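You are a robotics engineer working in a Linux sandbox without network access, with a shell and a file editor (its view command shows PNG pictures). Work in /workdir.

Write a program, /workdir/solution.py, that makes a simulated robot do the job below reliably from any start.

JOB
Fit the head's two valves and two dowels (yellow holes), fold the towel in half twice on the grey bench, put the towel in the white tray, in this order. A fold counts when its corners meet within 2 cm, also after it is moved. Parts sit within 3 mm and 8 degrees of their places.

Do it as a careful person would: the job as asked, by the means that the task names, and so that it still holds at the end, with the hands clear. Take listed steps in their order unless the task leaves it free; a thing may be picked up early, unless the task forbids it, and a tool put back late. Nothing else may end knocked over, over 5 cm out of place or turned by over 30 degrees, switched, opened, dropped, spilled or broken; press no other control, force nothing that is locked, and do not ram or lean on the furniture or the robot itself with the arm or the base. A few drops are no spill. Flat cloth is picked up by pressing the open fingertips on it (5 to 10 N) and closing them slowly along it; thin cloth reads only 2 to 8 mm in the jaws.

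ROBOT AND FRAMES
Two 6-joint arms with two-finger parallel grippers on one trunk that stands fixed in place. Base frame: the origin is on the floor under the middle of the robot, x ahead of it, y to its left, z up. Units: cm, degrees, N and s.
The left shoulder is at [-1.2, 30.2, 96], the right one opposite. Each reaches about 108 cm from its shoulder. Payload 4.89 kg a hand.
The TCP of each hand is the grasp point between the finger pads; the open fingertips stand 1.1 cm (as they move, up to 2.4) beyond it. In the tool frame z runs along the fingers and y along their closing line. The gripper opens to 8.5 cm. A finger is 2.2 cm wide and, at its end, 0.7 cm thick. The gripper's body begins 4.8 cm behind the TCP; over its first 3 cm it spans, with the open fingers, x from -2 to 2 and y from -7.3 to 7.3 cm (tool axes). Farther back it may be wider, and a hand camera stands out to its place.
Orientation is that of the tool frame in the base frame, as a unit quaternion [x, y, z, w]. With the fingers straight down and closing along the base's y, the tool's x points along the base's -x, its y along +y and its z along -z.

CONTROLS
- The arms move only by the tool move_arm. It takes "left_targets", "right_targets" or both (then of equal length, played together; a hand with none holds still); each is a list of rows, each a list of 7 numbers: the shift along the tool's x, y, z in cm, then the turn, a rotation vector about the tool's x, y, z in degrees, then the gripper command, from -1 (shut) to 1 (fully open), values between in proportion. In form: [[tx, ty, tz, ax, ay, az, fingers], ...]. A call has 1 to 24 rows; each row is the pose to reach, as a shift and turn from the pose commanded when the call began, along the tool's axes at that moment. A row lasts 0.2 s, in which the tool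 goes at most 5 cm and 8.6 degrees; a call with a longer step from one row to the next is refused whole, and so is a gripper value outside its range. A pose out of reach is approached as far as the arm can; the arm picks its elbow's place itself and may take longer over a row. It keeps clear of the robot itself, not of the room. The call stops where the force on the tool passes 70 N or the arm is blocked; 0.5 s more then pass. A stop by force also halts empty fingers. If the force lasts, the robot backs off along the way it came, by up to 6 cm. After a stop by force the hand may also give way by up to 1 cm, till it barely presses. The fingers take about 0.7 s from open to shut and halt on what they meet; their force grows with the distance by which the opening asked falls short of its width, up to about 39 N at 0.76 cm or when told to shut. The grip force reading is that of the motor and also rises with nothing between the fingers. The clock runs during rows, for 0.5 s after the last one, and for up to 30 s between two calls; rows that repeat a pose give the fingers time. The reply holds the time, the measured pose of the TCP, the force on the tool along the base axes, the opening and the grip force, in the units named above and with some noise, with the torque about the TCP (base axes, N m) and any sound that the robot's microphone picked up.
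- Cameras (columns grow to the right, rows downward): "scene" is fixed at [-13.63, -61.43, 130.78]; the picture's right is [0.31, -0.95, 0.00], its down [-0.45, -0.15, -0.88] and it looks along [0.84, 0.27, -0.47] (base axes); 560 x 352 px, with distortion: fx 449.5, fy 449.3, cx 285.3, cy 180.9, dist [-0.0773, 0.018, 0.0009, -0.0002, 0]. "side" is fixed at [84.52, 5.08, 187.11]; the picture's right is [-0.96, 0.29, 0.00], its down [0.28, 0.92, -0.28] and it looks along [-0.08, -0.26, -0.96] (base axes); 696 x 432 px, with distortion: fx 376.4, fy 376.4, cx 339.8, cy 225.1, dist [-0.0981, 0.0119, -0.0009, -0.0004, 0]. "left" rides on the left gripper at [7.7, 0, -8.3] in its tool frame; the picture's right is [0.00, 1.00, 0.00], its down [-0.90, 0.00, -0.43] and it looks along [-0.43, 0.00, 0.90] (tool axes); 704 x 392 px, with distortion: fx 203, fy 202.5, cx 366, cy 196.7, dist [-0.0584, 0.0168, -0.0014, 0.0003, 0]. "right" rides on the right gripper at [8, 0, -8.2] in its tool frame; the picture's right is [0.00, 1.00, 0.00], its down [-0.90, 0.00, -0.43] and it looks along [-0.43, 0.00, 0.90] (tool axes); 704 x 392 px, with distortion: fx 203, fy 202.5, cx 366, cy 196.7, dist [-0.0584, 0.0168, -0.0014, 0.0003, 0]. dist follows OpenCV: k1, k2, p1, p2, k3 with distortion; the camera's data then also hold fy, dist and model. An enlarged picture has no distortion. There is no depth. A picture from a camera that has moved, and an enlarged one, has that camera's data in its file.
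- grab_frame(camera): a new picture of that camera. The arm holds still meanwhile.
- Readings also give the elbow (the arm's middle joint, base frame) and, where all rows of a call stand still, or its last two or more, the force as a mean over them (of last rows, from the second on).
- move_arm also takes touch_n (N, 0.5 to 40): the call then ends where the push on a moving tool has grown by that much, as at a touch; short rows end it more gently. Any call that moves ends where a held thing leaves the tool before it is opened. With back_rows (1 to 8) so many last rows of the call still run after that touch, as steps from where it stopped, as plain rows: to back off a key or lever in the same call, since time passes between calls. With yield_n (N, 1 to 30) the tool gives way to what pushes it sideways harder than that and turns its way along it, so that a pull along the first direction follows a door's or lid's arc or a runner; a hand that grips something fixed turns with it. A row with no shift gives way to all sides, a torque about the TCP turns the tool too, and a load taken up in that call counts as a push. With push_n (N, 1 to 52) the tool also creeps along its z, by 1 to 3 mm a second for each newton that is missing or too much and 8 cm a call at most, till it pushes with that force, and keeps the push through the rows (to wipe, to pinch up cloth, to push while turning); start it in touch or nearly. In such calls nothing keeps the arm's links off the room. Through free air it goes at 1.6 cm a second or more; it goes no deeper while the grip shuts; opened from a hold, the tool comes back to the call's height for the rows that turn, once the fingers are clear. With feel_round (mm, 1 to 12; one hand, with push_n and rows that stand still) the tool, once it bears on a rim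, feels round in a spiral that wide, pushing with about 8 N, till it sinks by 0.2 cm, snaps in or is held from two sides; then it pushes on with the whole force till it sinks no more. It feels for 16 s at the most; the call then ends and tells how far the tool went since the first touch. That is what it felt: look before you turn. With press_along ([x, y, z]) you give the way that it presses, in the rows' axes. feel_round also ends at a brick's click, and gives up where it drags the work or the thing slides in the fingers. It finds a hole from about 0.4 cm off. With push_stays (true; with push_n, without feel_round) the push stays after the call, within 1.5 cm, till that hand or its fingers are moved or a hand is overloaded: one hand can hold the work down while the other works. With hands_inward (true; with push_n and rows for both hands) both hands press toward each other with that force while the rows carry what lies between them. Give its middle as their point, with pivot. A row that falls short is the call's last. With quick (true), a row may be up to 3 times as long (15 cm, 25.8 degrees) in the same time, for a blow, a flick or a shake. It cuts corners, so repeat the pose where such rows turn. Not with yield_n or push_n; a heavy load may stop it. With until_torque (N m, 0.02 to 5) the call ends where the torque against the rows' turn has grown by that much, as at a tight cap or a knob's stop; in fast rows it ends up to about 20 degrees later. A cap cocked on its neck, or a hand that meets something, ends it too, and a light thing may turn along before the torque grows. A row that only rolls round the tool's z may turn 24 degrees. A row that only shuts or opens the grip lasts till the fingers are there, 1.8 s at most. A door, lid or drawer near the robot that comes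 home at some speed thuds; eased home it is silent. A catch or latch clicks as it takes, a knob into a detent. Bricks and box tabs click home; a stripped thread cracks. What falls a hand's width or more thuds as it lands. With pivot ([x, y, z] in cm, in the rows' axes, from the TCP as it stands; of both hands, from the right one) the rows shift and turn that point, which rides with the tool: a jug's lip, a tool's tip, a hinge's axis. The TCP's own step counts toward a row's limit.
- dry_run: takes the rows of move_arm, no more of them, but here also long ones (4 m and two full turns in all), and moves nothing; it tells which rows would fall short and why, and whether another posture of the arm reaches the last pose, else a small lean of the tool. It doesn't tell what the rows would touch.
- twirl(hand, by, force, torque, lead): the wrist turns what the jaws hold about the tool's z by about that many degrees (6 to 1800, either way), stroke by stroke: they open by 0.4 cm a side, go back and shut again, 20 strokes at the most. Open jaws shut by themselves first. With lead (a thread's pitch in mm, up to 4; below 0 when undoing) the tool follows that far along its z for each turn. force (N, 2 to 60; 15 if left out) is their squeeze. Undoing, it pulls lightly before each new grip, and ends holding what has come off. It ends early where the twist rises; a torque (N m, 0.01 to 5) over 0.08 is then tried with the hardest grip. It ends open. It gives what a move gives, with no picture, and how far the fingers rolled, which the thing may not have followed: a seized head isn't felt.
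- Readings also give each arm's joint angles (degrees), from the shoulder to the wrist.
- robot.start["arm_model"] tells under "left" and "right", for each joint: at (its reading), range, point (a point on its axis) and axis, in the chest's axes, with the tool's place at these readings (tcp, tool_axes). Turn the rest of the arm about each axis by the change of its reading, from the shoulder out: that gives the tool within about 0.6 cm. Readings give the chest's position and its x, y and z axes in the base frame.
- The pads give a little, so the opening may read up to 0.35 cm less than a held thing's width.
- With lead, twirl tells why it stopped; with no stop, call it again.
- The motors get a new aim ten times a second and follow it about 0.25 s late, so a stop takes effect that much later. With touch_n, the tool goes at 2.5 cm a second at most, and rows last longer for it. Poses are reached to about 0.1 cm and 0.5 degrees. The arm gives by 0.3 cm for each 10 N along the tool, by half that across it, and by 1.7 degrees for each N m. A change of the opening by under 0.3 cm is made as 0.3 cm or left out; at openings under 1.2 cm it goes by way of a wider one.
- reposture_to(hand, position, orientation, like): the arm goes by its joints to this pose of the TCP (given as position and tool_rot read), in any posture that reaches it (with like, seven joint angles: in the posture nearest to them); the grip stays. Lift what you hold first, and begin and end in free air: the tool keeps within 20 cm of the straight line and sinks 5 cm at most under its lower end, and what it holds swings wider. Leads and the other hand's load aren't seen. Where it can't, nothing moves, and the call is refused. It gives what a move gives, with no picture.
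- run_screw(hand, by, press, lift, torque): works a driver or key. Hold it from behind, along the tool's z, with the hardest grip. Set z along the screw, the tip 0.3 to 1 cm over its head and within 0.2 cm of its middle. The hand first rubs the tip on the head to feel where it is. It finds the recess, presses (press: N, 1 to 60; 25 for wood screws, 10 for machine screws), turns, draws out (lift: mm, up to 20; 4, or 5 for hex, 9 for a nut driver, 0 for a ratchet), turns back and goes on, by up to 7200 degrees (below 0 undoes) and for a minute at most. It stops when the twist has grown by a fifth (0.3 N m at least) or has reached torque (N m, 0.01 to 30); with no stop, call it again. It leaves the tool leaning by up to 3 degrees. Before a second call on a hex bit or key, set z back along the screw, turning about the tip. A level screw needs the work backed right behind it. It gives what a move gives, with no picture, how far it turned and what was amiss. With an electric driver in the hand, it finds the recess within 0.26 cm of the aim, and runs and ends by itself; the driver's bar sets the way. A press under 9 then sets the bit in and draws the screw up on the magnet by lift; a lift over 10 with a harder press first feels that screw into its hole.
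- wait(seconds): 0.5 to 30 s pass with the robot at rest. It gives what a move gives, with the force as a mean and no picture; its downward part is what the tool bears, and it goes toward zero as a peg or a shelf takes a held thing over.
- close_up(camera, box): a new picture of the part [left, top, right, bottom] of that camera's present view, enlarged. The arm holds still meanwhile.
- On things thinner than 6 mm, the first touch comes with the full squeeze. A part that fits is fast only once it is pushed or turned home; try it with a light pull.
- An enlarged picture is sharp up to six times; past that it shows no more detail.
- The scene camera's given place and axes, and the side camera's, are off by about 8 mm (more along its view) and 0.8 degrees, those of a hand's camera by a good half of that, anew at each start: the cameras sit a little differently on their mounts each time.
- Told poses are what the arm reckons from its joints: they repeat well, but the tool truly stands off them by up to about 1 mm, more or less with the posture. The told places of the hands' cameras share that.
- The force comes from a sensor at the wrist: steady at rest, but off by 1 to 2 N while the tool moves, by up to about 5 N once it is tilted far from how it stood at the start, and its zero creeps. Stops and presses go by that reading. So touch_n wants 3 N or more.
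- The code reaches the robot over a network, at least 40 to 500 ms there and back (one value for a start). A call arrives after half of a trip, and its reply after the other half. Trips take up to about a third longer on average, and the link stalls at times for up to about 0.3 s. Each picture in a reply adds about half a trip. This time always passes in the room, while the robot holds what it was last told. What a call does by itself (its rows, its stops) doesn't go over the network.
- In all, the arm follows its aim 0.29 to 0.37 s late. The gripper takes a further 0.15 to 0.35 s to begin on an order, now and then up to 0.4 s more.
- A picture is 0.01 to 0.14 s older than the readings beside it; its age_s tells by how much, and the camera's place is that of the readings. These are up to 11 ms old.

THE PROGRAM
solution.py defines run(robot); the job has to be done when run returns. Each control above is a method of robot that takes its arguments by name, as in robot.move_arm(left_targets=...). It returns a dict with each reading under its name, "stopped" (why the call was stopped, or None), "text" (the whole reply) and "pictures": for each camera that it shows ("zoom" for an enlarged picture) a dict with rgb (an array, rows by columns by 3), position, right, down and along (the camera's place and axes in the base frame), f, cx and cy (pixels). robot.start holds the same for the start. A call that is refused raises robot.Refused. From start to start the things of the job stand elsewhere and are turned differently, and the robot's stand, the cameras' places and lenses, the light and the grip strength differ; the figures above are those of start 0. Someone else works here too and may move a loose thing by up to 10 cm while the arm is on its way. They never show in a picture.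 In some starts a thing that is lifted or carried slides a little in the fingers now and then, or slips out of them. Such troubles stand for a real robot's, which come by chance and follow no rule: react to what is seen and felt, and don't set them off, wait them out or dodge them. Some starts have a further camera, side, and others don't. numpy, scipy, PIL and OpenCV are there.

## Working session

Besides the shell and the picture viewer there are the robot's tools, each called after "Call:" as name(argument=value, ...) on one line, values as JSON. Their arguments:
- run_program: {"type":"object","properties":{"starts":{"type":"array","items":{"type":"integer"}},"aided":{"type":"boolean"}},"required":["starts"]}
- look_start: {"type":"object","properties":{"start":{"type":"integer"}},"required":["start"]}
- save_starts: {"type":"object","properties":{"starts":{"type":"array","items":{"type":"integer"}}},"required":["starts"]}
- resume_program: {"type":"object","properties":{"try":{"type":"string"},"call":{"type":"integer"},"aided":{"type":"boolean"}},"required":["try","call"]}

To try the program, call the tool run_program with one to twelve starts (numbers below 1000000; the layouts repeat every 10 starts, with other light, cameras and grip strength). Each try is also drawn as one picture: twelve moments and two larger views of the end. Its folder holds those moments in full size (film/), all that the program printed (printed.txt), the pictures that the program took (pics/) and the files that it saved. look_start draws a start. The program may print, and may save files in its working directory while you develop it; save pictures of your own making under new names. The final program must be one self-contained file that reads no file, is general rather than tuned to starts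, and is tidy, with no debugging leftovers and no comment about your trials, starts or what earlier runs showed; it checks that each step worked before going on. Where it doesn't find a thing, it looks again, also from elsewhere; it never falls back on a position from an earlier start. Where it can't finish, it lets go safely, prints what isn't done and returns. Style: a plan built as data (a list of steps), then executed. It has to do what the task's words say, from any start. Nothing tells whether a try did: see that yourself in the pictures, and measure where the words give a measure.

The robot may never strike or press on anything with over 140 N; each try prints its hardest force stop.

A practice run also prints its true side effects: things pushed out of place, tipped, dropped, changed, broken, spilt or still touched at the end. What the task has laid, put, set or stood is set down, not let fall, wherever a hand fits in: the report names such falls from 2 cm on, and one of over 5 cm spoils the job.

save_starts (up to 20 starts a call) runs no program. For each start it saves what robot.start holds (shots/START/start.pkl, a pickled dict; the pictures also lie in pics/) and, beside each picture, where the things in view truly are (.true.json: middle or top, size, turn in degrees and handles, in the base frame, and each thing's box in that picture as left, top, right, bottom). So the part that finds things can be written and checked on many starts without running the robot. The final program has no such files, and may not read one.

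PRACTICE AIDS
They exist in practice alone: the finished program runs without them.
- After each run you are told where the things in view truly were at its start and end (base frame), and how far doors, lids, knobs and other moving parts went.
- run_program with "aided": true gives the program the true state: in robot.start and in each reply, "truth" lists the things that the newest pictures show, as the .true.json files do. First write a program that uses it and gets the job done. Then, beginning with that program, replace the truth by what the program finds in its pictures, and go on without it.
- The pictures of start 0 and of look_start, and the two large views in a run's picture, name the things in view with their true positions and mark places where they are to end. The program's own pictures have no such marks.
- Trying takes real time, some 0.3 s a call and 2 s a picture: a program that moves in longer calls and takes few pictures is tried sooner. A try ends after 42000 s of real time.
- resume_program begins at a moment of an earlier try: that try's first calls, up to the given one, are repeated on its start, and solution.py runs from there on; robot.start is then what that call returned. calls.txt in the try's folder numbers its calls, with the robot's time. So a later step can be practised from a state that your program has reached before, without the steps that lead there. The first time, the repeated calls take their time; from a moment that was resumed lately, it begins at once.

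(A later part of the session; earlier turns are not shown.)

```bash
cd /workdir && cat src/84_towel.py
```

```text
# ---------------------------------------------------------------- folding the towel

TOWEL_VIEWS = (((20, -8), 0), ((0, 25), 45), ((0, 0), 150))
TURNED_PINCHES = (0, 30, -30, 60, -60, 180, 150, -150)
FROM_SIDE = 2.3
FAIRLY_OPEN, LEAST_PROMISE = 0.5, 0.005
# By the number of folds: the length of the edge to take next, the towel's depth behind that edge,
# how far behind it the fingers press to slide the towel, how far it then juts over the bench,
# and how far from the bench's front edge the opposite one should come to lie when it is trailed.
Shape = namedtuple("Shape", "edge depth press overhang trailed")
SHAPES = (Shape(TOWEL_WIDTH, TOWEL_LENGTH, 6.0, 2.0, 6.7),
          Shape(TOWEL_LENGTH / 2, TOWEL_WIDTH, TOWEL_WIDTH / 2, 2.3, 6.4),
          Shape(TOWEL_WIDTH / 2, TOWEL_LENGTH / 2, TOWEL_LENGTH / 4, 2.2, None))


def look_at_towel(scene, place=None, level=CLOTH):
    """Notes the towel's outline as the right camera shows it from three sides."""
    rig, views = scene.rig, []
    rig.travel(LEFT, REST[LEFT])
    middle = at_height(find_heap(scene.look_round()).middle if place is None else place, BENCH)
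    for lean, yaw in TOWEL_VIEWS[::1 if rig.pose(RIGHT)[5] < 75 else -1]:
        choices = [(length(more), rig.facing(RIGHT, middle, 45 - more[0] / 2, np.add(lean, more), yaw, (0.0, -0.25)))
                   for more in itertools.product(range(0, 26, 5), range(0, -41, -10))]
        rig.travel(RIGHT, rig.first_free(RIGHT, choices, FULL_OPENING, 2.0), opening=0.0)
        views.append(rig.zoom(RIGHT, middle, 26))
    scene.towel = Outline(views, level)
    tw(rig)
    return scene.towel


def corner_spot(corner, way, from_side=FROM_SIDE):
    """Where to pinch at a corner for the edge that leaves it anticlockwise (1) or clockwise (-1)."""
    along, body = corner.inward - 45 * way, corner.inward + 45 * way
    return corner.tip + from_side * heading(along) + PINCH_INSET * heading(body), along + 180


def corner_spots(outline, corner, other, way):
    """The spots at two corners. Where an open towel is too narrow, they lie near the hem of the flap that is folded in."""
    missing = (TOWEL_WIDTH - outline.run(corner, other, way)) * (outline.openness > FAIRLY_OPEN)
    ends = ((corner, way), (other, -way))
    folded = np.array([(1.01 - outline.hem_share(end.index, 0, -15 * along)) ** 2 for end, along in ends])
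    insets = np.clip(missing * folded / folded.sum() - FROM_SIDE, FROM_SIDE, 4.2)
    return [corner_spot(*end, inset) for end, inset in zip(ends, insets)]


def genuine(outline, corner):
    """The chance that a corner of the outline is one of the towel's own, which lie flat and have hung lowest."""
    behind = min(corner.tip[0] - outline.extreme(180)[0], 15)
    odds = np.exp(4 * outline.hem_share(corner.index, -4, 4) + 0.05 * min(corner.reach, 8) - 0.09 * behind - 1.6)
    return odds / (1 + odds)


def hem_likeness(outline, corner, run, bar):
    """How much the outline from a corner on, for this run and in about the bar's direction, looks like a short hem."""
    passed = outline.indices(corner.index, 0, run)
    breadth, depth = (max(np.ptp(outline.points @ line), TOWEL_WIDTH) for line in (bar, cross(UP, bar)))
    gaps = np.clip(0.9 - outline.hem[passed], 0, 1).sum() / outline.PER_CM
    notches = np.clip(-outline.bend[passed] - 15, 0, 180).sum() / outline.PER_CM
    in_front = np.clip(-np.sign(run) * bar[1], 0, 1) * np.interp(outline.openness, (0.38, 0.48), (0, 1))
    flaws = max((TOWEL_WIDTH - abs(run)) / 20, (abs(run) - TOWEL_WIDTH) / 5) + gaps / 12 + notches / 100
    return np.exp(1.2 * in_front + np.clip((depth - breadth) / 4, -1.5, 1.5) - flaws)


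def edge_spots(outline, corner, way, corners):
    """Pairs of spots at a corner and far along an edge from it, each with its promise of spanning a short hem."""
    pairs = []
    others = [(outline.run(corner, other, way), genuine(outline, other), other) for other in corners]
    for run in range(13, 28, 2):
        point, along = fit_line(outline.stretch(corner.index, way * run - 2, way * run + 2))
        place = point + PINCH_INSET * cross(UP, along)
        worth = 0.15 + 0.35 * outline.hem_share(corner.index, way * run - 2, way * run + 2)
        worth *= run / TOWEL_WIDTH * np.exp(-outline.roughness(circle(place, [0.5, 1.0, 1.5])).mean())
        pairs.append((run + FROM_SIDE, worth, corner_spot(corner, way), (place, bearing(way * along))))
    for run, chance, other in others:
        pairs.append((run, 0.4 * run / TOWEL_WIDTH + chance ** 2, *corner_spots(outline, corner, other, way)))
    for run, worth, first, second in pairs:
        if length(second[0] - first[0]) > 8.5 and run < TOWEL_WIDTH + 8:
            worth *= genuine(outline, corner) * np.prod([1 - chance for at, chance, _ in others if 0 < at < run])
            yield worth * hem_likeness(outline, corner, way * run, unit(second[0] - first[0])), first, second


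def pinch_spots(outline, doubt):
    """Spots for the hands, the best first; with doubt, chance has a say. One hand alone is the last resort."""
    corners = sorted(outline.corners(), key=lambda corner: -genuine(outline, corner))
    pairs = [pair for corner in corners for way in (1, -1) for pair in edge_spots(outline, corner, way, corners)]
    for promise, *spots in sorted(pairs, key=lambda pair: -pair[0] * np.random.lognormal(0.0, doubt))[:12]:
        if promise > LEAST_PROMISE:
            note("promise", None, 100 * promise)
            yield dict(zip((RIGHT, LEFT), sorted(spots, key=lambda spot: spot[0] @ heading(125))))
    for corner in corners:
        yield {RIGHT: corner_spot(corner, 1)}
    for toward in range(0, 360, 45):
        yield {RIGHT: (outline.extreme(toward) - 4.0 * heading(toward), toward + 90)}


def lane_middle(rig):
    """The y along which the towel is laid out, beside the head."""
    return max(-9.0, *(rig.obstacles[name].corners()[:, 1].max() + TOWEL_WIDTH / 2 + 3 for name in ("head", "pipe")))


def laying(y, span, hanging, lying, dip=3.0):
    """Stations that hang the towel before the bench, brush its hem over the edge and lay this much of it down."""
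    way = [(-4, -2), (-4, dip), (7 + dip, dip), (5 + lying, lying - 2.5), (5.5 + lying, lying + 2)]
    return [np.array([FRONT + x, y, BENCH + hanging - down, 0.0, span]) for x, down in way]


def lifting(grasp, y, hanging):
    """Stations that bring the towel past the head and lift it clear of the bench."""
    start = grasp.station
    way = [np.r_[start[:2], max(start[2], BENCH + 10), start[3:]]]
    if start[1] < y - 15:
        way = [np.r_[start[0], passed, BENCH + 25, start[3:]] for passed in (start[1], y - 5)]
    return [*way, np.r_[FRONT + 8, y, BENCH + hanging + 4, 0.0, start[4]]]


def hem_is_caught(grasp):
    """Whether the cameras of both hands show cloth over the bench's front edge."""
    if len(grasp.poses) < 2:
        return False
    chart = Chart((FRONT - 1.0, BENCH_LOW[1]), (FRONT + 0.5, BENCH_HIGH[1]), 4)
    blue = [chart.draw(view, blueness(view), CLOTH) for view in map(grasp.rig.look, SIDES)]
    note("hem", None, (np.min(blue, axis=0) > 0.1).sum() / 16)
    tw(grasp.rig)
    return (np.min(blue, axis=0) > 0.1).sum() > chart.scale ** 2


def lay_out(grasp, hanging, lay_flat=False):
    """Lifts the towel, draws it taut between the hands, trails it onto the bench and lets go of it."""
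    y = lane_middle(grasp.rig)
    if len(grasp.poses) == 1:
        hanging = np.hypot(TOWEL_LENGTH, TOWEL_WIDTH) - PINCH_INSET
    grasp.go(*lifting(grasp, y, hanging), step=2)
    span = grasp.station[4]
    if len(grasp.poses) == 2 and span + 1.6 < grasp.draw_taut() < TOWEL_WIDTH - 2 * FROM_SIDE - 0.5 and lay_flat:
        any(grasp.untwist(hand) for hand in SIDES)
    HOOK("hanging")
    grasp.go(*laying(y, max(grasp.station[4] - 0.5, 0.0), hanging, 18, 5.0)[:3])
    for _ in range(4):
        if not hem_is_caught(grasp):
            break
        grasp.go(grasp.station + [1.5, 0, 1.0, 0, 0], step=0.7)
    for far in np.arange(FRONT + 37, FRONT + 20, -4):
        end = grasp.station + min(far - grasp.station[0], grasp.station[2] - BENCH - 4.5) * np.array([1, 0, -1, 0, 0])
        way = [end, np.r_[end[:2], BENCH + 4.5, end[3:]]]
        if grasp.plan([*way, way[-1] + [0, 0, 8, 0, 0]]):
            break
    grasp.go(*way)
    open_hands(grasp.rig, grasp.poses, 4.0)
    grasp.go(grasp.station + [0, 0, 8, 0, 0])


def near_edge(outline):
    """The left and right corner of the spread towel's near edge."""
    if outline.openness < 0.45:
        raise Setback("the towel does not lie open")
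    corners = [corner for corner in outline.corners() if corner.askew < 20 and not -1.2 < corner.tip[0] - FRONT < 0.3]
    note("corners", None, outline.openness, [(c.tip[:2], round(c.inward), float(c.reach)) for c in outline.corners()])
    for left, right in itertools.permutations(corners, 2):
        edge = right.tip - left.tip
        if (min(left.reach, right.reach) > 5 and abs(length(edge) - TOWEL_WIDTH) < 1.0
                and outline.run(left, right, 1) < TOWEL_WIDTH + 3 and abs(wrap(bearing(edge) + 90)) < 45):
            return left.tip, right.tip
    raise Setback("the towel's near edge does not lie flat")


def packet(outline, shape, facing):
    """The corners of the folded towel, if it is neat and has this shape behind the side that faces this way."""
    corners = outline.quadrangle(facing)
    sides = np.roll(corners, -1, axis=0) - corners
    excess = np.linalg.norm(sides, axis=1) - [shape.edge, shape.depth] * 2
    ragged = np.max([(outline.points - corner) @ cross(unit(side), UP) for corner, side in zip(corners, sides)], axis=0)
    note("packet", None, corners[:, :2], excess, ragged.min(), ragged.max(), outline.rumpled())
    if any(excess > [0.6, 1.15] * 2) or excess.min() < -1.3 or np.abs(ragged).max() > 1.3 or outline.rumpled() > 3.0:
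        raise Setback("the towel's corners do not meet")
    return corners


def check_towel(scene, folds):
    """The left and right corner of the edge to take next, if the towel lies as it should with so many folds."""
    outline = scene.towel or look_at_towel(scene)
    scene.folds = None
    corners = packet(outline, SHAPES[folds], scene.facing) if folds else near_edge(outline)
    scene.folds = folds
    return corners[:2]


def spread(scene):
    """Pinches the towel at a corner and far along its edge, and lays it out so that the opposite edge lies flat."""
    rig, outline = scene.rig, scene.towel or look_at_towel(scene)
    for name in ("loose", "towel"):
        rig.obstacles.pop(name, None)
    scene.towel, scene.spreads = None, scene.spreads + 1
    y, hanging = lane_middle(rig), TOWEL_LENGTH - PINCH_HEM
    for spots in pinch_spots(outline, np.clip(0.3 * (scene.spreads - 3), 0.0, 0.8)):
        poses = pinch_poses(rig, spots, PINCH_OPENING, TURNED_PINCHES)
        note("spots", None, spots, poses)
        grasp = poses and Grasp(rig, poses, spots)
        if grasp and grasp.plan(lifting(grasp, y, hanging)):
            break
    else:
        raise Setback("the hands cannot get at the towel")
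    pinch_up(rig, outline, poses)
    lay_out(Grasp(rig, spots=spots), hanging, outline.openness > FAIRLY_OPEN)
    look_at_towel(scene, (78.0, y))
    check_towel(scene, 0)
    scene.spreads = 0


def edge_to_take(scene, folds):
    if scene.folds != folds:
        raise Undone("the towel has to be laid out anew")
    return check_towel(scene, folds)


def take_edge(scene, left, right, grips):
    """Slides the edge between two corners over the bench's front edge and grips it, each hand at its y and yaw."""
    rig, outline, shape = scene.rig, scene.towel, SHAPES[scene.folds]
    y, inward = lane_middle(rig), wrap(bearing(right - left) + 90)
    scene.towel = None
    if scene.folds:
        goals = [(FRONT + 17, y + 2)] * (abs(inward) > 25) + [(FRONT - shape.overhang + shape.press, y)]
        slide(rig, outline, (left + right) / 2 + shape.press * heading(inward), goals, -inward)
    else:
        goals = [(FRONT - shape.overhang, y + side * length(right - left) / 2) for side in (1, -1)]
        slide_by_corners(rig, outline, (left, right), at_height(goals, CLOTH), shape.press)
    scene.facing = 180
    take_overhang(rig, {hand: (y + aside, yaw) for hand, (aside, yaw) in grips.items()})
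    HOOK("taken")
    scene.folds = None


def edge_poses(left, right, span, inset, height):
    """The hands' poses over the edge between two corners."""
    along = heading(bearing(right - left))
    middle = at_height((left + right) / 2 + inset * cross(UP, along), BENCH + height)
    return {hand: edge_pose(middle - side * span / 2 * along, 0.0, LAYING_LEAN, -side * TOED_IN)
            for hand, side in SIDES.items()}


def align_left_camera(rig, left, right):
    """Corrects the left camera's place by a corner that the right one has measured."""
    rig.travel(RIGHT, REST[RIGHT])
    rig.travel(LEFT, edge_poses(left, right, TOWEL_WIDTH - 2 * FROM_SIDE, 6.5, 7.0)[LEFT], opening=0.0)
    view = rig.look(LEFT)
    outline, outward = Outline([view]), bearing(left - right) + 45
    error = left - outline.squared(outline.extreme(outward), outward)
    if length(error) < 2.0:
        rig.mounts[LEFT][:3] += error @ view.axes
    rig.travel(LEFT, REST[LEFT])
    note("left mount", None, rig.mounts[LEFT])


def lower_corners(rig):
    """The left and right corner of the edge that lies below the hands."""
    left, right = (Outline([rig.look(hand)]) for hand in (LEFT, RIGHT))
    tips = left.extreme(135), right.extreme(225)
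    outward = bearing(tips[0] - tips[1]) + 90
    return np.array([left.squared(tips[0], outward - 45), right.squared(tips[1], outward + 45)])


def bend(grasp, shape, span, earlier):
    """Trails the hanging towel onto the bench and turns back over it where that bends it in its middle.

    Gives the corners of the edge that then lies below the hands, or None if it does not lie well.
    """
    rig, y, held = grasp.rig, lane_middle(grasp.rig), shape.overhang - EDGE_GAP
    way = laying(y, span, shape.depth - held, shape.depth / 2)
    grasp.go(grasp.station + [3, 0, 10, 0, 0], way[0] + [6, 0, 0, 0, 0], *way[:2], lean=25)
    grasp.go(*way[2:4], lean=25, step=1.0)
    outline = Outline([rig.look(RIGHT)])
    ahead = outline.squared(outline.extreme(225), 225)[0] - FRONT - shape.trailed
    note("ahead", None, ahead)
    if abs(ahead) > 4.5:
        return None
    expected = at_height([(FRONT + 5 + ahead - earlier, y + side * shape.edge / 2) for side in (1, -1)], CLOTH)
    grasp.go(way[4] + [ahead - earlier, 0, 0, 0, 0], lean=25, step=1.0)
    grasp.follow(edge_poses(*expected, span, held + 5.5, 7.0), step=1.0)
    tips = lower_corners(rig)
    note("tips", None, tips)
    tw(rig)
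    return tips if np.abs(tips - expected).max() < 6.0 and abs(length(tips[0] - tips[1]) - shape.edge) < 2.0 else None


def turn_over(rig, folds, span):
    """Lays the held towel's lower edge down and the held edge onto it. Gives the corners that then meet.

    Where the lower edge is drawn away as the upper one comes, the towel is bent anew, with an earlier turn.
    """
    grasp, shape, earlier = Grasp(rig), SHAPES[folds], 0.0
    inset = shape.overhang - EDGE_GAP
    for allowed in (1.0, 1.2, 1.5, 1.8):
        tips = bend(grasp, shape, span, earlier)
        if tips is None:
            continue
        grasp.follow(edge_poses(*tips, span, inset + 1.4, 3.0), edge_poses(*tips, span, inset, 1.5), step=0.5)
        nearest = [Outline([rig.look(hand)]).extreme(180)[0] for hand in (LEFT, RIGHT)]
        drawn = np.clip(tips[:, 0] - nearest, 0, 3).mean()
        note("drawn", None, drawn)
        tw(rig)
        if drawn < allowed:
            break
        earlier += 1.0
    else:
        raise Setback("the towel's lower edge does not lie where it should")
    open_hands(rig, SIDES, 1.3)
    grasp.follow(*({hand: shifted(pose, back) for hand, pose in grasp.poses.items()}
                   for back in ((-4, 0, 0.5), (-7, 0, 5))), step=0.7)
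    return tips


def fold(scene, folds):
    """Takes an edge of the towel that has so many folds, and brings it onto the opposite one."""
    left, right = edge_to_take(scene, folds)
    if not folds:
        align_left_camera(scene.rig, left, right)
    span = length(right - left) - 2 * FROM_SIDE
    take_edge(scene, left, right, {hand: (side * span / 2, -side * TOED_IN) for hand, side in SIDES.items()})
    tips = turn_over(scene.rig, folds, span)
    scene.facing = 90
    look_at_towel(scene, tips.mean(axis=0) + [SHAPES[folds].depth / 4, 0, 0])
    check_towel(scene, folds + 1)


# ---------------------------------------------------------------- putting the towel away

CARRIED = SHAPES[2].depth - SHAPES[2].overhang + EDGE_GAP
LAID = (TRAY_SIZE[0] - SHAPES[2].depth) / 2 + CARRIED - 1.5
OFF_MIDDLE, TOWING = 1.4, 8.0


def towing_pose(rig, place, height, way):
    """The most upright pose, this high over the bench, of the hand that draws the towel this way."""
    place = at_height(place, BENCH + height)
    choices = [(tilt + 3 * abs(toe), make_pose(place, tilt * heading(way) + toe * heading(way + 90), way + 90))
               for tilt in range(-10, 41, 5) for toe in range(-16, 25, 2)]
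    return rig.first_free(RIGHT, choices, 2.0, min(1.5, (height - Tray.FLOOR) / 3))


def over_tray(rig, beyond, height):
    """The pose of the carrying hand this far past the tray's left rim."""
    tray = rig.obstacles["tray"]
    way = wrap(2 * (tray.yaw + 90)) / 2 - 90
    return towing_pose(rig, tray.middle + (beyond - TRAY_SIZE[0] / 2) * heading(way) + 0.3 * heading(way + 90), height, way)


def carry(rig, poses, step):
    rig.move(RIGHT, *poses, step=step)
    note("carry", None, poses[-1], rig.opening(RIGHT))
    check_hold(rig, [RIGHT])


def way_to_rim(rig, y):
    """Poses that draw the hanging towel over the bench's front edge, which smooths it, and in a bow to the tray."""
    start, end = np.array([FRONT + 13, y]), over_tray(rig, -7, TOWING)[:2]
    poses, middle = [towing_pose(rig, (FRONT - 5, y), TOWING, 0)], start - [CARRIED / 2, 0]
    for angle in range(0, 91, 10):
        place = start + (end - start) * ([0, 1] + heading(angle - 90)[:2])
        middle = place - CARRIED / 2 * unit(place - middle)
        poses.append(towing_pose(rig, place, TOWING, bearing(place - middle)))
    return [*poses, over_tray(rig, -2, TOWING)]


def bring_to_rim(rig):
    """Brings the hanging towel up to the tray's left rim, anew if the tray is no longer where it was."""
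    y = lane_middle(rig) + 6
    for _ in range(3):
        carry(rig, [towing_pose(rig, (FRONT + x, y), CARRIED + 4, way) for x, way in ((12, -90), (-5, 0))], 1.3)
        carry(rig, way_to_rim(rig, y), 1.0)
        tray = rig.obstacles["tray"]
        shown = Edges([rig.look(RIGHT)], tray.middle, 0.2).agreement(tray)
        note("tray", None, shown)
        if sorted(shown)[1] > 0.2:
            return
        views = []
        for beyond in (16, 7, -2, -22):
            carry(rig, [over_tray(rig, beyond, CARRIED + 10)], 1.3)
            views.append(rig.look(RIGHT))
        rig.obstacles["tray"] = find_tray(views) or tray
        note("refound", None, tray.middle, rig.obstacles["tray"].middle, rig.obstacles["tray"].yaw)
    raise Setback("the tray is not to be seen")


def stow(scene):
    """Takes the folded towel by its short closed side and draws it over the rim into the tray."""
    rig = scene.rig
    take_edge(scene, *edge_to_take(scene, 2), {RIGHT: (-OFF_MIDDLE, -90)})
    peeling = (((1, 0, 2), 25), ((4, 0, 5), 0), ((12, 0, CARRIED - 3), 0), ((12, 0, CARRIED + 4), 0))
    carry(rig, [make_pose(rig.pose(RIGHT)[:3] + shift, (lean, 0), -90) for shift, lean in peeling], 1.3)
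    bring_to_rim(rig)
    carry(rig, [over_tray(rig, *spot) for spot in ((4, TOWING), (9, 6.5), (13, 5), (17, 3.8), (LAID, 2.2))], 1.0)
    rig.grip(RIGHT, 1.6)
    carry(rig, [over_tray(rig, *spot) for spot in ((LAID + 1, 3.4), (LAID + 2, 3.9), (LAID + 2, 8.4))], 0.7)
    tray = rig.obstacles["tray"]
    corners = packet(look_at_towel(scene, tray.middle, CLOTH + Tray.FLOOR + 0.4), SHAPES[2], -90)
    if (np.abs((corners - tray.middle) @ tray.axes) > tray.half).any():
        raise Setback("the towel does not lie within the tray")


def put_towel_down(scene):
    """Gets the hands clear after a setback, and lays the towel on the bench if they still hold it."""
    rig = scene.rig
    rig.stand(RIGHT, 3)
    free = [hand for hand in (LEFT, RIGHT) if not holds_cloth(rig, hand)]
    for hand in free:
        for _ in range(2):
            if rig.pose(hand)[2] < BENCH + 4:
                rig.shift(hand, 2.0 * UP - 5.0 * axes_of(rig.pose(hand))[:, 2], step=1.0)
        if len(free) == 1:
            rig.travel(hand, REST[hand])
    if len(free) < 2:
        scene.towel = scene.folds = None
        lay_out(Grasp(rig), TOWEL_LENGTH - 2.0)
```

```bash
cd /workdir && cat dev/dbg.py dev/common.py dev/e36.py dev/e47.py dev/e35.py dev/ed.py dev/lg.sh dev/lib.py; ls runs | tail -40
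```

```text
# ---- development hooks
import pickle, time
ARM_MODEL={'left': {'at': [31.33, 24.16, 0.0, 69.09, 93.24, 90.09, 31.34], 'range': [[-170.0, 170.0], [-95.0, 112.0], [0.0, 0.0], [2.0, 164.0], [-66.0, 273.0], [-170.0, 170.0], [-175.0, 175.0]], 'point': [[6.0, 42.0, 0.0], [-1.18, 30.21, 0.0], [-1.18, 30.21, 0.0], [20.5, 32.36, 38.78], [53.93, 12.01, 36.55], [47.32, 1.16, 36.55], [55.87, -4.03, 26.55]], 'axis': [[0.0, 0.0, -1.0], [0.52, 0.8542, 0.0], [0.0, 0.0, 0.0], [0.52, 0.8542, 0.0], [-0.52, -0.8542, 0.0], [0.8542, -0.52, -0.0003], [-0.0006, -0.0015, 1.0]], 'slides': [False, False, False, False, False, False, False], 'tcp': [55.88, -4.01, 12.34], 'tool_axes': [[-1.0, -0.0001, -0.0006], [-0.0001, 1.0, 0.0015], [0.0006, 0.0015, -1.0]]}, 'right': {'at': [-38.17, -15.92, 0.0, 119.69, 103.8, 89.96, -38.13], 'range': [[-170.0, 170.0], [-95.0, 112.0], [0.0, 0.0], [2.0, 164.0], [-66.0, 273.0], [-170.0, 170.0], [-175.0, 175.0]], 'point': [[6.0, -42.0, 0.0], [14.53, -31.15, 0.0], [14.53, -31.15, 0.0], [-2.73, -34.25, 40.87], [27.2, -57.78, 31.54], [35.05, -47.79, 31.54], [42.92, -53.97, 21.55]], 'axis': [[0.0, 0.0, 1.0], [0.618, 0.7862, 0.0], [0.0, 0.0, 0.0], [0.618, 0.7862, 0.0], [-0.618, -0.7862, 0.0], [-0.7862, 0.618, -0.0006], [0.0009, 0.0001, -1.0]], 'slides': [False, False, False, False, False, False, False], 'tcp': [42.93, -53.97, 7.34], 'tool_axes': [[-1.0, 0.0007, -0.0009], [0.0007, 1.0, 0.0001], [0.0009, 0.0001, -1.0]]}}
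def P(*a): print(*[np.round(x,2).tolist() if isinstance(x,(np.ndarray,float,np.floating)) else x for x in a],flush=True)
def tru(rig,name):
    return [t for t in (rig.truth or []) if t['name']==name]
_call=Rig.call
def _c(self,control,**k):
    r=_call(self,control,**k)
    if r.get('truth'): self.truth=r['truth']
    self.ncall=getattr(self,'ncall',0)+1
    known=('stopped','text','truth','pictures','time_s','chest position','chest axes')
    extra={a:b for a,b in r.items() if a not in known and not a.startswith(('left_','right_')) and 'joints allow' not in a and not a.startswith('stopped')}
    if control=='move_arm' and (extra or (r['stopped'] and 'as much as was asked' not in r['stopped'])): L('   [%d]'%self.ncall,str(r['stopped'])[:110],str(extra)[:200])
    return r
Rig.call=_c; Rig.truth=None; Rig.ncall=0
_view=Rig.view
def _v(self,camera,picture):
    v=_view(self,camera,picture)
    p={a:b for a,b in picture.items() if a!='rgb'}
    pickle.dump(dict(picture=p,mount=self.mounts.get(camera,np.zeros(6)),hidden=v.hidden,truth=self.truth,camera=camera,poses={h:self.pose(h) for h in self.arms},openings={h:self.opening(h) for h in self.arms}),open('v%03d.pkl'%self.ncall,'wb'))
    return v
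Rig.view=_v
RIGS=[]
_init=Rig.__init__
def _i(self,robot):
    _init(self,robot); RIGS.append(self); self.truth=robot.start.get('truth')
Rig.__init__=_i
LOG=open('log.txt','w')
def _r(x):
    if isinstance(x,(np.ndarray,float,np.floating)): return np.round(x,2).tolist()
    if isinstance(x,dict): return {k:_r(v) for k,v in x.items()}
    if isinstance(x,(list,tuple)): return [_r(v) for v in x]
    return x
def L(*a): print(*[_r(x) for x in a],file=LOG,flush=True)
def note(tag,part=None,*a):
    rig=RIGS[-1]; extra=[]
    if isinstance(part,Part):
        extra=[part.kind.name]
        ts=[t for t in rig.truth or [] if 'lapped' in t['name'] or 'dowel' in t['name']]
        if ts:
            t=min(ts,key=lambda t:length(part.middle-t['centre'])); extra+=['<',t['name'][:5],part.middle-t['centre'],'tilt',t['tilt'],round(angle_between(part.axis,-UP)),'>']
        else: extra+=[part.middle]
    elif part is not None: extra=[part]
    L(getattr(rig,'ncall',0),'%.0fs'%rig.state['time_s'],tag,*extra,*a)
def setup(robot):
    if 'arm_model' not in robot.start: robot.start['arm_model']=ARM_MODEL
    for h in (LEFT,RIGHT):
        if h not in robot.start['pictures']:
            robot.start['pictures'][h]=robot.grab_frame(camera=h)['pictures'][h]
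    rig=Rig(robot); rig.truth=robot.start.get('truth')
    rig.obstacles=dict(bench=Box.spanning((57.4,-74.5,0),(109.6,16.8,73)),wall=Box.spanning((-50,-100,0),(130,-75,250)),back=Box.spanning((110,-100,0),(130,100,250)),shelf=Box.spanning((69.7,20,0),(115,120,200)))
    if rig.truth:
        for t in tru(rig,'scraped cylinder head'): rig.obstacles['head']=Box(t['centre'],t['size'],t['yaw'])
    return rig
def towel(rig):
    t=tru(rig,'towel')[0]; P('towel',t['own_corners'],t['lies_open'],t['top_z']); return np.array(t['own_corners'])
def st(rig,h,tag=''):
    s=rig.state; P(tag,rig.ncall,s['time_s'],rig.pose(h),'F',s[h+'_contact_force'],'o',s[h+'_opening'],s[h+'_grasp_force'])

CAL={0: ([[64.062, -35.73, 83.03], [72.681, -38.622, 83.03]], [-0.143, 0.962, -0.144, -0.114, -0.356, -0.351]), 1: ([[74.197, -46.166, 83.03], [65.973, -42.316, 83.03]], [-0.022, 0.096, 0.791, -0.256, -0.267, -0.042]), 2: ([[70.937, -39.364, 83.03], [66.62, -47.353, 83.03]], [-0.303, 0.71, 0.055, -0.205, -0.049, -0.112]), 3: ([[68.963, -42.487, 83.03], [74.094, -34.994, 83.03]], [0.09, -0.14, 0.493, 0.308, -0.506, -0.135]), 4: ([[73.585, -36.205, 83.03], [65.752, -31.612, 83.03]], [0.16, 0.105, 0.301, 0.064, -0.177, 0.379]), 5: ([[70.53, -51.306, 83.03], [77.957, -46.083, 83.03]], [0.345, 0.2, -0.629, 0.633, 0.497, 0.209]), 6: ([[72.07, -47.807, 83.03], [68.8, -39.336, 83.03]], [0.378, 0.096, 0.672, -0.199, -0.027, 0.675]), 7: ([[74.956, -37.355, 83.03], [65.883, -37.639, 83.03]], [-0.321, -0.287, 0.39, 0.106, -0.907, -0.317]), 8: ([[66.763, -39.344, 83.03], [74.051, -44.759, 83.03]], [-0.245, 0.313, -0.518, -0.243, -0.011, -0.103]), 9: ([[73.898, -42.679, 83.03], [64.926, -44.059, 83.03]], [0.099, 0.178, -0.251, 0.074, -0.067, 0.145])}
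def resumed(robot,n=3):
    rig=setup(robot); rig.obstacles={}
    for h in (LEFT,RIGHT):
        if rig.opening(h)<1.5: rig.asked[h]=0.0
    scene=Scene(rig); rig.mounts[RIGHT]=np.array(CAL[n][1]); scene.note_head(Head(np.array(CAL[n][0])))
    return rig,scene
def tw(rig,tag=''):
    t=tru(rig,'towel')[0]; C=np.array(t['own_corners']); L('  TOWEL',tag,C,t['lies_open'],t['top_z']); return C
def peek(rig,tag,at,r=14,cams=('scene',)):
    for c in cams:
        if c in (LEFT,RIGHT): rig.look(c); continue
        if c not in PEEK: PEEK[c]=rig.look(c)
        p=PEEK[c].project(np.array(at,float)); k=r*PEEK[c].focal[0]/length(at-PEEK[c].place)
        rig.view(c,rig.call('close_up',camera=c,box=[max(0,int(v)) for v in (*(p-[k*1.4,k]),*(p+[k*1.4,k]))])['pictures']['zoom'])
    return tw(rig,tag)
PEEK={}
def HOOK(tag):
    rig=RIGS[-1]
    if tag in ('before','look','down'): rig.look(LEFT); rig.look(RIGHT); C=tw(rig,tag)
    else: rig.look('scene'); C=tw(rig,tag)
    return dict(zip((RIGHT,LEFT),sorted(C[np.argsort(C[:,2])[:2]],key=lambda c:c[1])))
def corners(rig,o):
    tw(rig); cs=o.corners(); note('corners',None,[(c.tip[:2].round(1).tolist(),round(c.inward),float(c.reach)) for c in cs]); return cs

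def trace(e):
    import traceback
    return '' if isinstance(e,Setback) else ''.join(traceback.format_tb(e.__traceback__)[-3:])
def tw(rig,tag=''):
    t=tru(rig,'towel')
    if not t: return
    t=t[0]; C=np.array(t['own_corners']); d=np.linalg.norm(C[:,None]-C,axis=2).max()
    L('  TOWEL',tag,C,t['lies_open'],t['top_z'],*(['SPREAD',d] if d<9 else [])); return C
def HOOK(tag):
    rig=RIGS[-1]
    if rig.truth: rig.look('scene'); tw(rig,tag)
def few(plan,*tries): return [s._replace(tries=t) for s,t in zip(plan,tries)]
TRAYS={0: (96.5, -58.4, -89.0), 1: (96.6, -51.7, -88.0), 2: (95.7, -53.8, -90.0), 3: (95.7, -53.8, -90.0), 4: (96.7, -55.9, -91.0), 5: (95.9, -47.5, -90.0), 6: (94.6, -52.8, -91.0), 7: (97.1, -55.2, -90.0), 8: (96.8, -51.6, -92.0), 9: (96.1, -48.6, -89.0)}
PLAN=PLAN[:8]+few(PLAN[8:],12,4,3,2)
def run(robot):
    rig=setup(robot); rig.asked[RIGHT]=0.0
    st(rig,RIGHT,'start')
    rig.grip(RIGHT,rig.opening(RIGHT)+0.4); st(rig,RIGHT,'opened'); print(rig.state['text'][:600])
    rig.stand(RIGHT,5); st(rig,RIGHT,'stood')
    rig.grip(RIGHT,1.3); st(rig,RIGHT,'opened')
    rig.look(RIGHT); print([(t['name'][:5],t['centre'],t['tilt']) for t in rig.truth if 'lapped' in t['name'] or 'head' in t['name']])
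PLAN=PLAN[:8]
def sub(f,a,b):
    f='/workdir/'+('' if '/' in f else 'src/')+f; s=open(f).read(); assert a in s,(f,a); open(f,'w').write(s.replace(a,b,1))
def swap(f,start,end,b):
    f='/workdir/'+('' if '/' in f else 'src/')+f; s=open(f).read(); i=s.index(start); j=s.index(end,i+1) if end else len(s); open(f,'w').write(s[:i]+b+s[j:])
#!/bin/sh
# lg.sh RUN [pattern]
for d in /workdir/runs/$1*; do echo "== $(basename $d)"; grep -E "${2:-TOWEL|hem|pull|tips|SETBACK|corners|pinched|packet|tray \[|refound|no room|   \[}" $d/log.txt | tr -d "[]'" | sed 's/, /,/g' | cut -c1-${W:-170}; done
import glob,pickle,sys,os
for f in sorted(glob.glob('/workdir/src/*.py')): exec(compile(open(f).read(),f,'exec'))
def note(*a): print(*a)
from mont import mont
np.set_printoptions(precision=2,suppress=True,linewidth=160)
class Fake:
    def __init__(s,n): s.start=pickle.load(open(f'/workdir/shots/{n}/start.pkl','rb'))
def load(run,n,mount=None):
    run=glob.glob(f'/workdir/runs/{run}*')[0] if not os.path.isdir(str(run)) else run
    d=pickle.load(open(f'{run}/v{n:03d}.pkl','rb'))
    vs=sorted(glob.glob(f'{run}/v[0-9]*.pkl'),key=lambda f:int(f.split('/v')[-1][:-4])); ps=sorted([f for f in glob.glob(f'{run}/pics/*.png')],key=lambda f:int(os.path.basename(f).split('_')[0]))
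    f=ps[len(ps)-len(vs)+vs.index(f'{run}/v{n:03d}.pkl')]
    d['picture']['rgb']=cv2.imread(f)[:,:,::-1].copy()
    v=View(d['picture'],d['mount'] if mount is None else mount,d['hidden']); v.d=d
    return v
def bgr(v): return np.ascontiguousarray(v.rgb[:,:,::-1])
def views(run):
    run=glob.glob(f'/workdir/runs/{run}*')[0]
    return sorted(int(f.split('/v')[-1][:-4]) for f in glob.glob(f'{run}/v[0-9]*.pkl'))
064_start44
065_start44
066_start44
067_start46
067_start47
067_start48
067_start49
068_start50
069_start50
070_start54
070_start56
070_start57
070_start59
071_start51
071_start56
071_start57
071_start58
072_start46
072_start48
072_start49
072_start57
073_start46
074_start46
075_start48
076_start48
077_start48
078_start46
079_start26
079_start60
079_start61
079_start62
079_start63
079_start64
079_start65
079_start66
079_start67
079_start68
079_start69
080_start63
081_start63
```

```bash
cd /workdir && cat runs/080_start63/printed.txt | cut -c1-300 | head -20; cat runs/081_start63/printed.txt | cut -c1-300 | head -20; grep -n "" runs/079_start63/log.txt | tr -d "[]'" | cut -c1-200 | sed -n 1,75p
```

```text
Traceback (most recent call last):
  File "solution.py", line 2393, in run
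    st(rig,RIGHT,'start')
    ~~^^^^^^^^^^^^^^^^^^^
  File "solution.py", line 2351, in st
    s=rig.state; P(tag,rig.ncall,s['time_s'],rig.pose(h),'F',s[h+'_contact_force'],'o',s[h+'_opening'],s[h+'_grasp_force'])
                       ^^^^^^^^^
AttributeError: 'Rig' object has no attribute 'ncall'. Did you mean: 'call'?
start 0 283.8 [73.25, -38.04, 81.9, 46.09, 30.12, -146.85] F [-2.3, -2.1, 3.1] o 0.51 32.9
opened 1 285.1 [73.29, -38.02, 82.02, 46.41, 30.32, -146.65] F [-2.8, -1.7, 5.8] o 0.76 2.3
time_s: 285.1
left_position: [42.05, 19.99, 102.38]
left_tool_rot: [0.0, 1.0, 0.0, 0.001]
left_contact_force: [-0.1, -0.1, -0.1]
left_mean force: [-0.13, -0.1, -0.08]
left_torque: [0.04, -0.02, -0.02]
left_opening: 8.53
left_grasp_force: 0.1
left_joint angles: [12.9, -10.2, 0.0, 116.9, 106.7, 90.0, 12.9]
left_elbow: [-1.48, 43.01, 137.81]
right_position: [71.64, -39.1, 83.38]
right_tool_rot: [0.848, 0.254, 0.446, -0.132]
right_contact_force: [-2.8, -1.7, 5.8]
right_mean force: [-1.83, -1.54, 4.98]
right_torque: [0.08, 0.01, 0.07]
right_opening: 0.76
right_grasp_force: 2.3
right_joint angles: [
1:1 2s STEP set the first valve into its guide
2:15 21s calibrated 12 68.87, -42.55, 74.01, -35.07, 0.5, 0.5, 0.51, -0.22, -0.15, 0.34 0.09, 0.23
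3:28 38s guess small valve < small -0.05, -0.07, 0.02 tilt 83 83 > 0.61
4:28 38s guess small valve < big l -0.25, -0.12, -0.08 tilt 82 83 > 0.43
5:28 38s guess small valve < big l 32.09, 3.95, -0.08 tilt 82 83 > 0.29
6:28 38s guess small valve < big l 5.45, -2.18, -0.08 tilt 82 83 > 0.22
7:33 52s close small valve < small -0.04, -0.05, 0.02 tilt 83 83 > 0.59
8:38 59s hold 12.13 76, 0, -0.4, 1
9:41 69s last small valve < small -0.02, -0.05, 0.02 tilt 83 83 > 0.75
10:42 73s down 0.01, 0.0, 0.05, 0.24, 0.13, 0.06 -0.2, 0.4, 0.5
11:45 77s in hand small valve < small -0.0, -0.05, 0.02 tilt 83 83 > 0.47 0.44 0.04, 0.01, -0.14, 0.13 0.53, 0.61, 0.0
12:48 86s in hand small valve < small -0.03, 0.03, 0.0 tilt 83 83 > 0.54 0.54 0.02, -0.0, -0.01, 0.04 0.53, 0.68, 0.0
13:49 90s laid small valve < small -0.02, -0.02, 0.02 tilt 83 83 > 0.0, 0.01, 0.0, -0.13, 0.22, 0.19
14:55 99s close small valve < small -0.01, -0.05, 0.02 tilt 83 83 > 0.74
15:60 104s hold 0.42 55, 0, 2.75, 1
16:63 113s last small valve < small -0.03, -0.04, 0.02 tilt 83 83 > 0.71
17:64 116s down 0.01, -0.0, -0.02, -0.16, -0.22, -0.32 -1.0, -0.8, 1.6
18:67 120s in hand small valve < small -0.02, -0.04, -0.04 tilt 83 83 > 0.5 0.5 -0.01, 0.0, -0.0, 0.0 0.0, 0.62, 0.0
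19:69 125s lookout 76.1, -38.89, 91.41, -34.42, -43.24, 51.48 0.17
20:70 125s in hand small valve < small 0.03, -0.07, 0.0 tilt 0 0 > 0.5 0.5 0.02, -0.04, -0.0, 0.0 0.0, 0.63, 0.0
21:74 133s touch 0.04, -0.01, 0.01, -0.02, -0.36, -0.15 0.8, 0.9, 1.0
22:75 135s felt 0.06, 0.01, 0.01, -0.06, -0.55, -0.09 0.1, 0.6, 6.3
23:   76 stopped in row 8 (right hand): it sank and bears again, or is held from two sides; the commanded pose is now t {the right tool went since the first touch: -0.12, -0.03, -1.86}
24:76 140s felt -0.04, 0.03, -1.9, 0.74, 0.36, -0.26 1.1, 0.6, 0.5
25:79 146s STEP press the first valve home
26:82 149s seat small valve < small -0.05, -0.09, -0.07 tilt 0 0 > 0.02, 0.62, 0.28
27:86 163s pressed -0.02 -1.5, 0.4, 7.4
28:87 166s pressed -0.01 -0.6, 0.0, 3.0
29:91 169s seat small valve < small -0.06, -0.07, -0.07 tilt 0 0 > 0.11, 0.64, 0.2
30:91 169s STEP set the second valve into its guide
31:104 186s guess big valve < big l -0.23, -0.2, 0.02 tilt 82 82 > 0.43
32:104 186s guess big valve < big l 26.72, 4.38, 0.02 tilt 82 82 > 0.35
33:104 186s guess big valve < small 37.95, 51.35, -3.98 tilt 0 82 > 0.2
34:104 186s guess big valve < big l 5.77, -2.05, 0.02 tilt 82 82 > 0.2
35:109 199s close big valve < big l -0.05, -0.05, 0.02 tilt 82 82 > 0.68
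36:114 205s hold 11.4 82, -36, 2.46, 1
37:117 216s last big valve < big l -0.05, -0.05, 0.02 tilt 82 82 > 0.52
38:118 219s down -0.03, -0.11, -0.06, -0.08, -0.15, -0.19 -0.1, -0.5, 1.4
39:121 223s in hand big valve < big l -0.03, 0.02, 0.02 tilt 82 82 > 0.48 0.5 -0.03, -0.01, -0.04, 0.12 0.0, 0.61, 0.0
40:123 228s in hand big valve < big l 0.01, -0.04, -0.03 tilt 82 82 > 0.51 0.51 -0.01, -0.01, -0.01, 0.0 0.0, 0.63, 0.0
41:124 231s laid big valve < big l -0.02, -0.07, 0.02 tilt 82 82 > 0.03, 0.03, 0.02, 0.02, -0.05, -0.11
42:130 242s close big valve < big l -0.04, -0.07, 0.02 tilt 82 82 > 0.71
43:135 247s hold 0.55 55, 0, 2.9, 1
44:138 256s last big valve < big l -0.01, -0.07, 0.02 tilt 82 82 > 0.5
45:139 259s down -0.02, -0.01, -0.01, 0.05, 0.08, 0.05 -0.3, -0.7, 1.5
46:142 263s in hand big valve < big l -0.02, -0.12, -0.01 tilt 82 82 > 0.42 0.42 0.02, 0.02, 0.0, -0.0 0.0, 0.52, 0.0
47:144 268s lookout 71.97, -44.33, 91.27, 46.03, 30.18, -146.75 0.17
48:145 268s in hand big valve < big l 0.04, -0.08, -0.06 tilt 0 0 > 0.51 0.5 0.05, -0.05, 0.01, -0.04 0.0, 0.64, 0.0
49:149 276s touch -0.05, -0.01, -0.05, -0.1, 0.03, -0.23 -2.1, -2.2, 3.5
50:150 279s felt -0.07, -0.01, -0.05, 0.03, 0.1, -0.19 -2.0, -1.8, 5.4
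51:   151 stopped in row 8 (right hand): it sank and bears again, or is held from two sides; the commanded pose is now t {the right tool went since the first touch: 0.08, -0.03, -1.82}
52:151 284s felt -0.02, -0.03, -1.88, -0.02, 0.07, 0.06 -2.3, -2.1, 3.1
53:154 290s STEP press the second valve home
54:161 299s seat big valve < small 2.9, 0.67, 0.08 tilt 0 0 > 0.31, 0.74, 0.57
55:   163 stopped in row 8 (right hand): the held thing left the tool; the commanded pose is now the measured one {}
56:163 304s pressed 3.94 -0.1, 0.4, 0.6
57:163 304s pressed 3.94 -0.1, 0.4, 0.6
58:167 307s seat big valve < small 2.89, 0.7, 0.08 tilt 0 0 > 0.07, 0.7, 0.46
59:167 307s SETBACK Undone(the big valve is not in its bore) 
60:168 309s STEP set the second valve into its guide
61:181 326s guess big valve < dowel 34.85, -11.1, -3.78 tilt 0 82 > 0.35
62:181 326s guess big valve < dowel 42.69, -11.31, -3.78 tilt 0 82 > 0.32
63:181 326s guess big valve < dowel 10.1, -17.31, -3.78 tilt 0 82 > 0.17
64:181 326s guess big valve < dowel 32.93, -17.12, -3.78 tilt 0 82 > 0.17
65:186 340s close big valve < dowel 35.36, -8.15, -3.78 tilt 0 82 > 0.09
66:190 344s close big valve < dowel 43.91, -11.41, -3.78 tilt 0 82 > 0.32
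67:194 357s close big valve < big l 32.04, -6.96, -2.68 tilt 180 82 > 0.22
68:198 364s close big valve < small 35.78, -24.74, -3.48 tilt 0 82 > 0.33
69:202 375s close big valve < big l -2.31, -1.15, 6.95 tilt 180 82 > 0.25
70:206 381s close big valve < big l -5.8, 1.73, 6.95 tilt 180 82 > 0.22
71:210 390s close big valve < dowel 7.9, 0.95, -0.18 tilt 0 82 > 0.16
72:214 395s close big valve < dowel 1.16, -0.53, -0.18 tilt 0 82 > 0.2
73:214 395s SETBACK Setback(no part is where one seemed to be) 
74:215 396s STEP set the second valve into its guide
75:228 413s guess big valve < dowel 36.56, -10.99, -3.78 tilt 0 82 > 0.35
```

```bash
cd /workdir && grep -h -E "felt|touch " runs/079_start6[0-2]/log.txt runs/079_start66/log.txt | tr -d "[]'" | cut -c1-120 | head -50; grep -h "seat" runs/079_*/log.txt | grep valve | awk '{print $1,$4,$5,$(NF-2),$(NF-1),$NF}' | head -70 | column -c 200
```

```text
51 97s touch -0.02, -0.0, -0.03, 0.32, 0.11, -0.2 1.3, -0.2, -0.4
52 99s felt -0.01, -0.01, -0.02, 0.21, 0.36, -0.27 1.3, -1.1, 5.3
53 104s felt -0.09, -0.11, -1.75, 0.34, 0.93, -0.11 1.6, 0.2, 0.0
107 218s touch -0.02, 0.04, -0.03, 0.3, -0.4, 0.33 -1.0, -0.2, 1.1
108 221s felt 0.02, 0.07, -0.03, 0.25, -0.76, 0.31 -2.1, -0.7, 8.4
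109 236s felt 0.01, -0.11, -1.94, 2.47, 1.82, 0.58 -0.6, 0.7, 0.8
160 326s touch 0.03, 0.01, -0.14, 0.03, -0.06, 0.0 0.4, -0.5, 0.7
161 329s felt 0.06, 0.02, -0.23, 0.36, -0.2, 0.07 -0.2, -1.4, 15.0
162 346s felt 0.04, -0.01, -0.68, -0.22, -0.0, 0.4 -3.7, 1.8, 7.1
217 439s touch -0.05, 0.01, -0.15, -0.14, -0.26, 0.0 0.0, -1.5, 0.1
218 442s felt 0.07, -0.02, -0.27, 0.07, 0.19, 0.0 -0.6, -0.2, 14.8
219 459s felt 0.14, 0.01, -0.7, 0.13, 0.34, 1.45 2.1, 3.8, 7.6
55 104s touch 0.01, -0.02, -0.77, 0.01, 0.18, 0.08 0.0, 1.5, 0.3
56 106s felt 0.03, -0.04, -0.79, -0.12, 0.18, 0.24 0.6, 0.1, 7.0
57 123s felt -0.06, 0.15, -1.24, -1.99, 3.67, -3.36 -0.8, 5.0, 5.4
135 288s touch -0.06, 0.05, -1.43, 0.17, 0.19, -0.01 -0.5, 2.0, -2.2
186 376s touch -0.03, 0.04, -0.09, 0.3, 0.26, -0.0 0.4, 0.2, 1.0
187 378s felt 0.05, 0.03, -0.8, 0.47, 0.06, -0.0 -1.6, -1.5, 14.3
242 469s touch -0.02, -0.0, -0.18, -0.31, 0.18, 0.16 0.2, 0.1, 0.8
243 471s felt 0.01, -0.02, -0.58, 0.09, -0.06, -0.01 1.2, 0.2, 12.7
72 135s touch 0.02, 0.0, -0.06, -0.27, -0.04, -0.23 0.1, 1.4, 1.6
73 138s felt 0.04, 0.01, -0.06, -0.49, -0.22, -0.2 0.5, 2.0, 6.5
74 143s felt 0.02, -0.02, -1.88, 1.28, -0.55, 0.05 0.6, 1.5, 0.6
149 301s touch -0.05, 0.0, -1.36, -0.13, 0.01, 0.13 -0.8, 1.0, 1.8
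200 387s touch -0.06, -0.03, -0.03, 0.02, -0.07, -0.12 -0.4, 1.6, 1.1
201 390s felt 0.07, 0.0, -0.12, 0.27, -0.29, -0.13 0.3, 1.0, 14.9
202 407s felt 0.16, 0.05, -0.49, 0.03, -0.07, 1.37 -0.4, 4.7, 6.0
269 525s touch 0.01, 0.01, -0.15, -0.06, -0.3, -0.36 -0.2, 1.0, 0.6
270 527s felt 0.03, -0.01, -0.56, -0.4, 0.28, -0.41 -1.1, 2.9, 15.2
67 123s touch -0.0, -0.02, -1.38, 0.08, 0.13, 0.17 -0.3, 2.3, -0.4
131 239s touch 0.03, -0.01, -1.35, -0.09, -0.38, -0.31 0.4, 0.5, 2.6
182 322s touch -0.01, 0.02, -0.17, -0.0, 0.01, 0.0 -0.8, 1.6, 0.9
183 324s felt 0.05, -0.03, -0.56, -0.01, -0.11, 0.0 -1.0, 1.5, 16.6
238 406s touch -0.04, 0.03, -0.07, 0.03, -0.21, -0.02 0.1, 0.2, 0.2
239 408s felt 0.14, -0.05, -0.18, -0.08, -0.77, -0.02 1.7, -0.5, 16.1
240 425s felt 0.11, -0.07, -0.77, -0.68, -1.02, -1.11 -2.1, -7.9, 11.6bash: column: command not found
```

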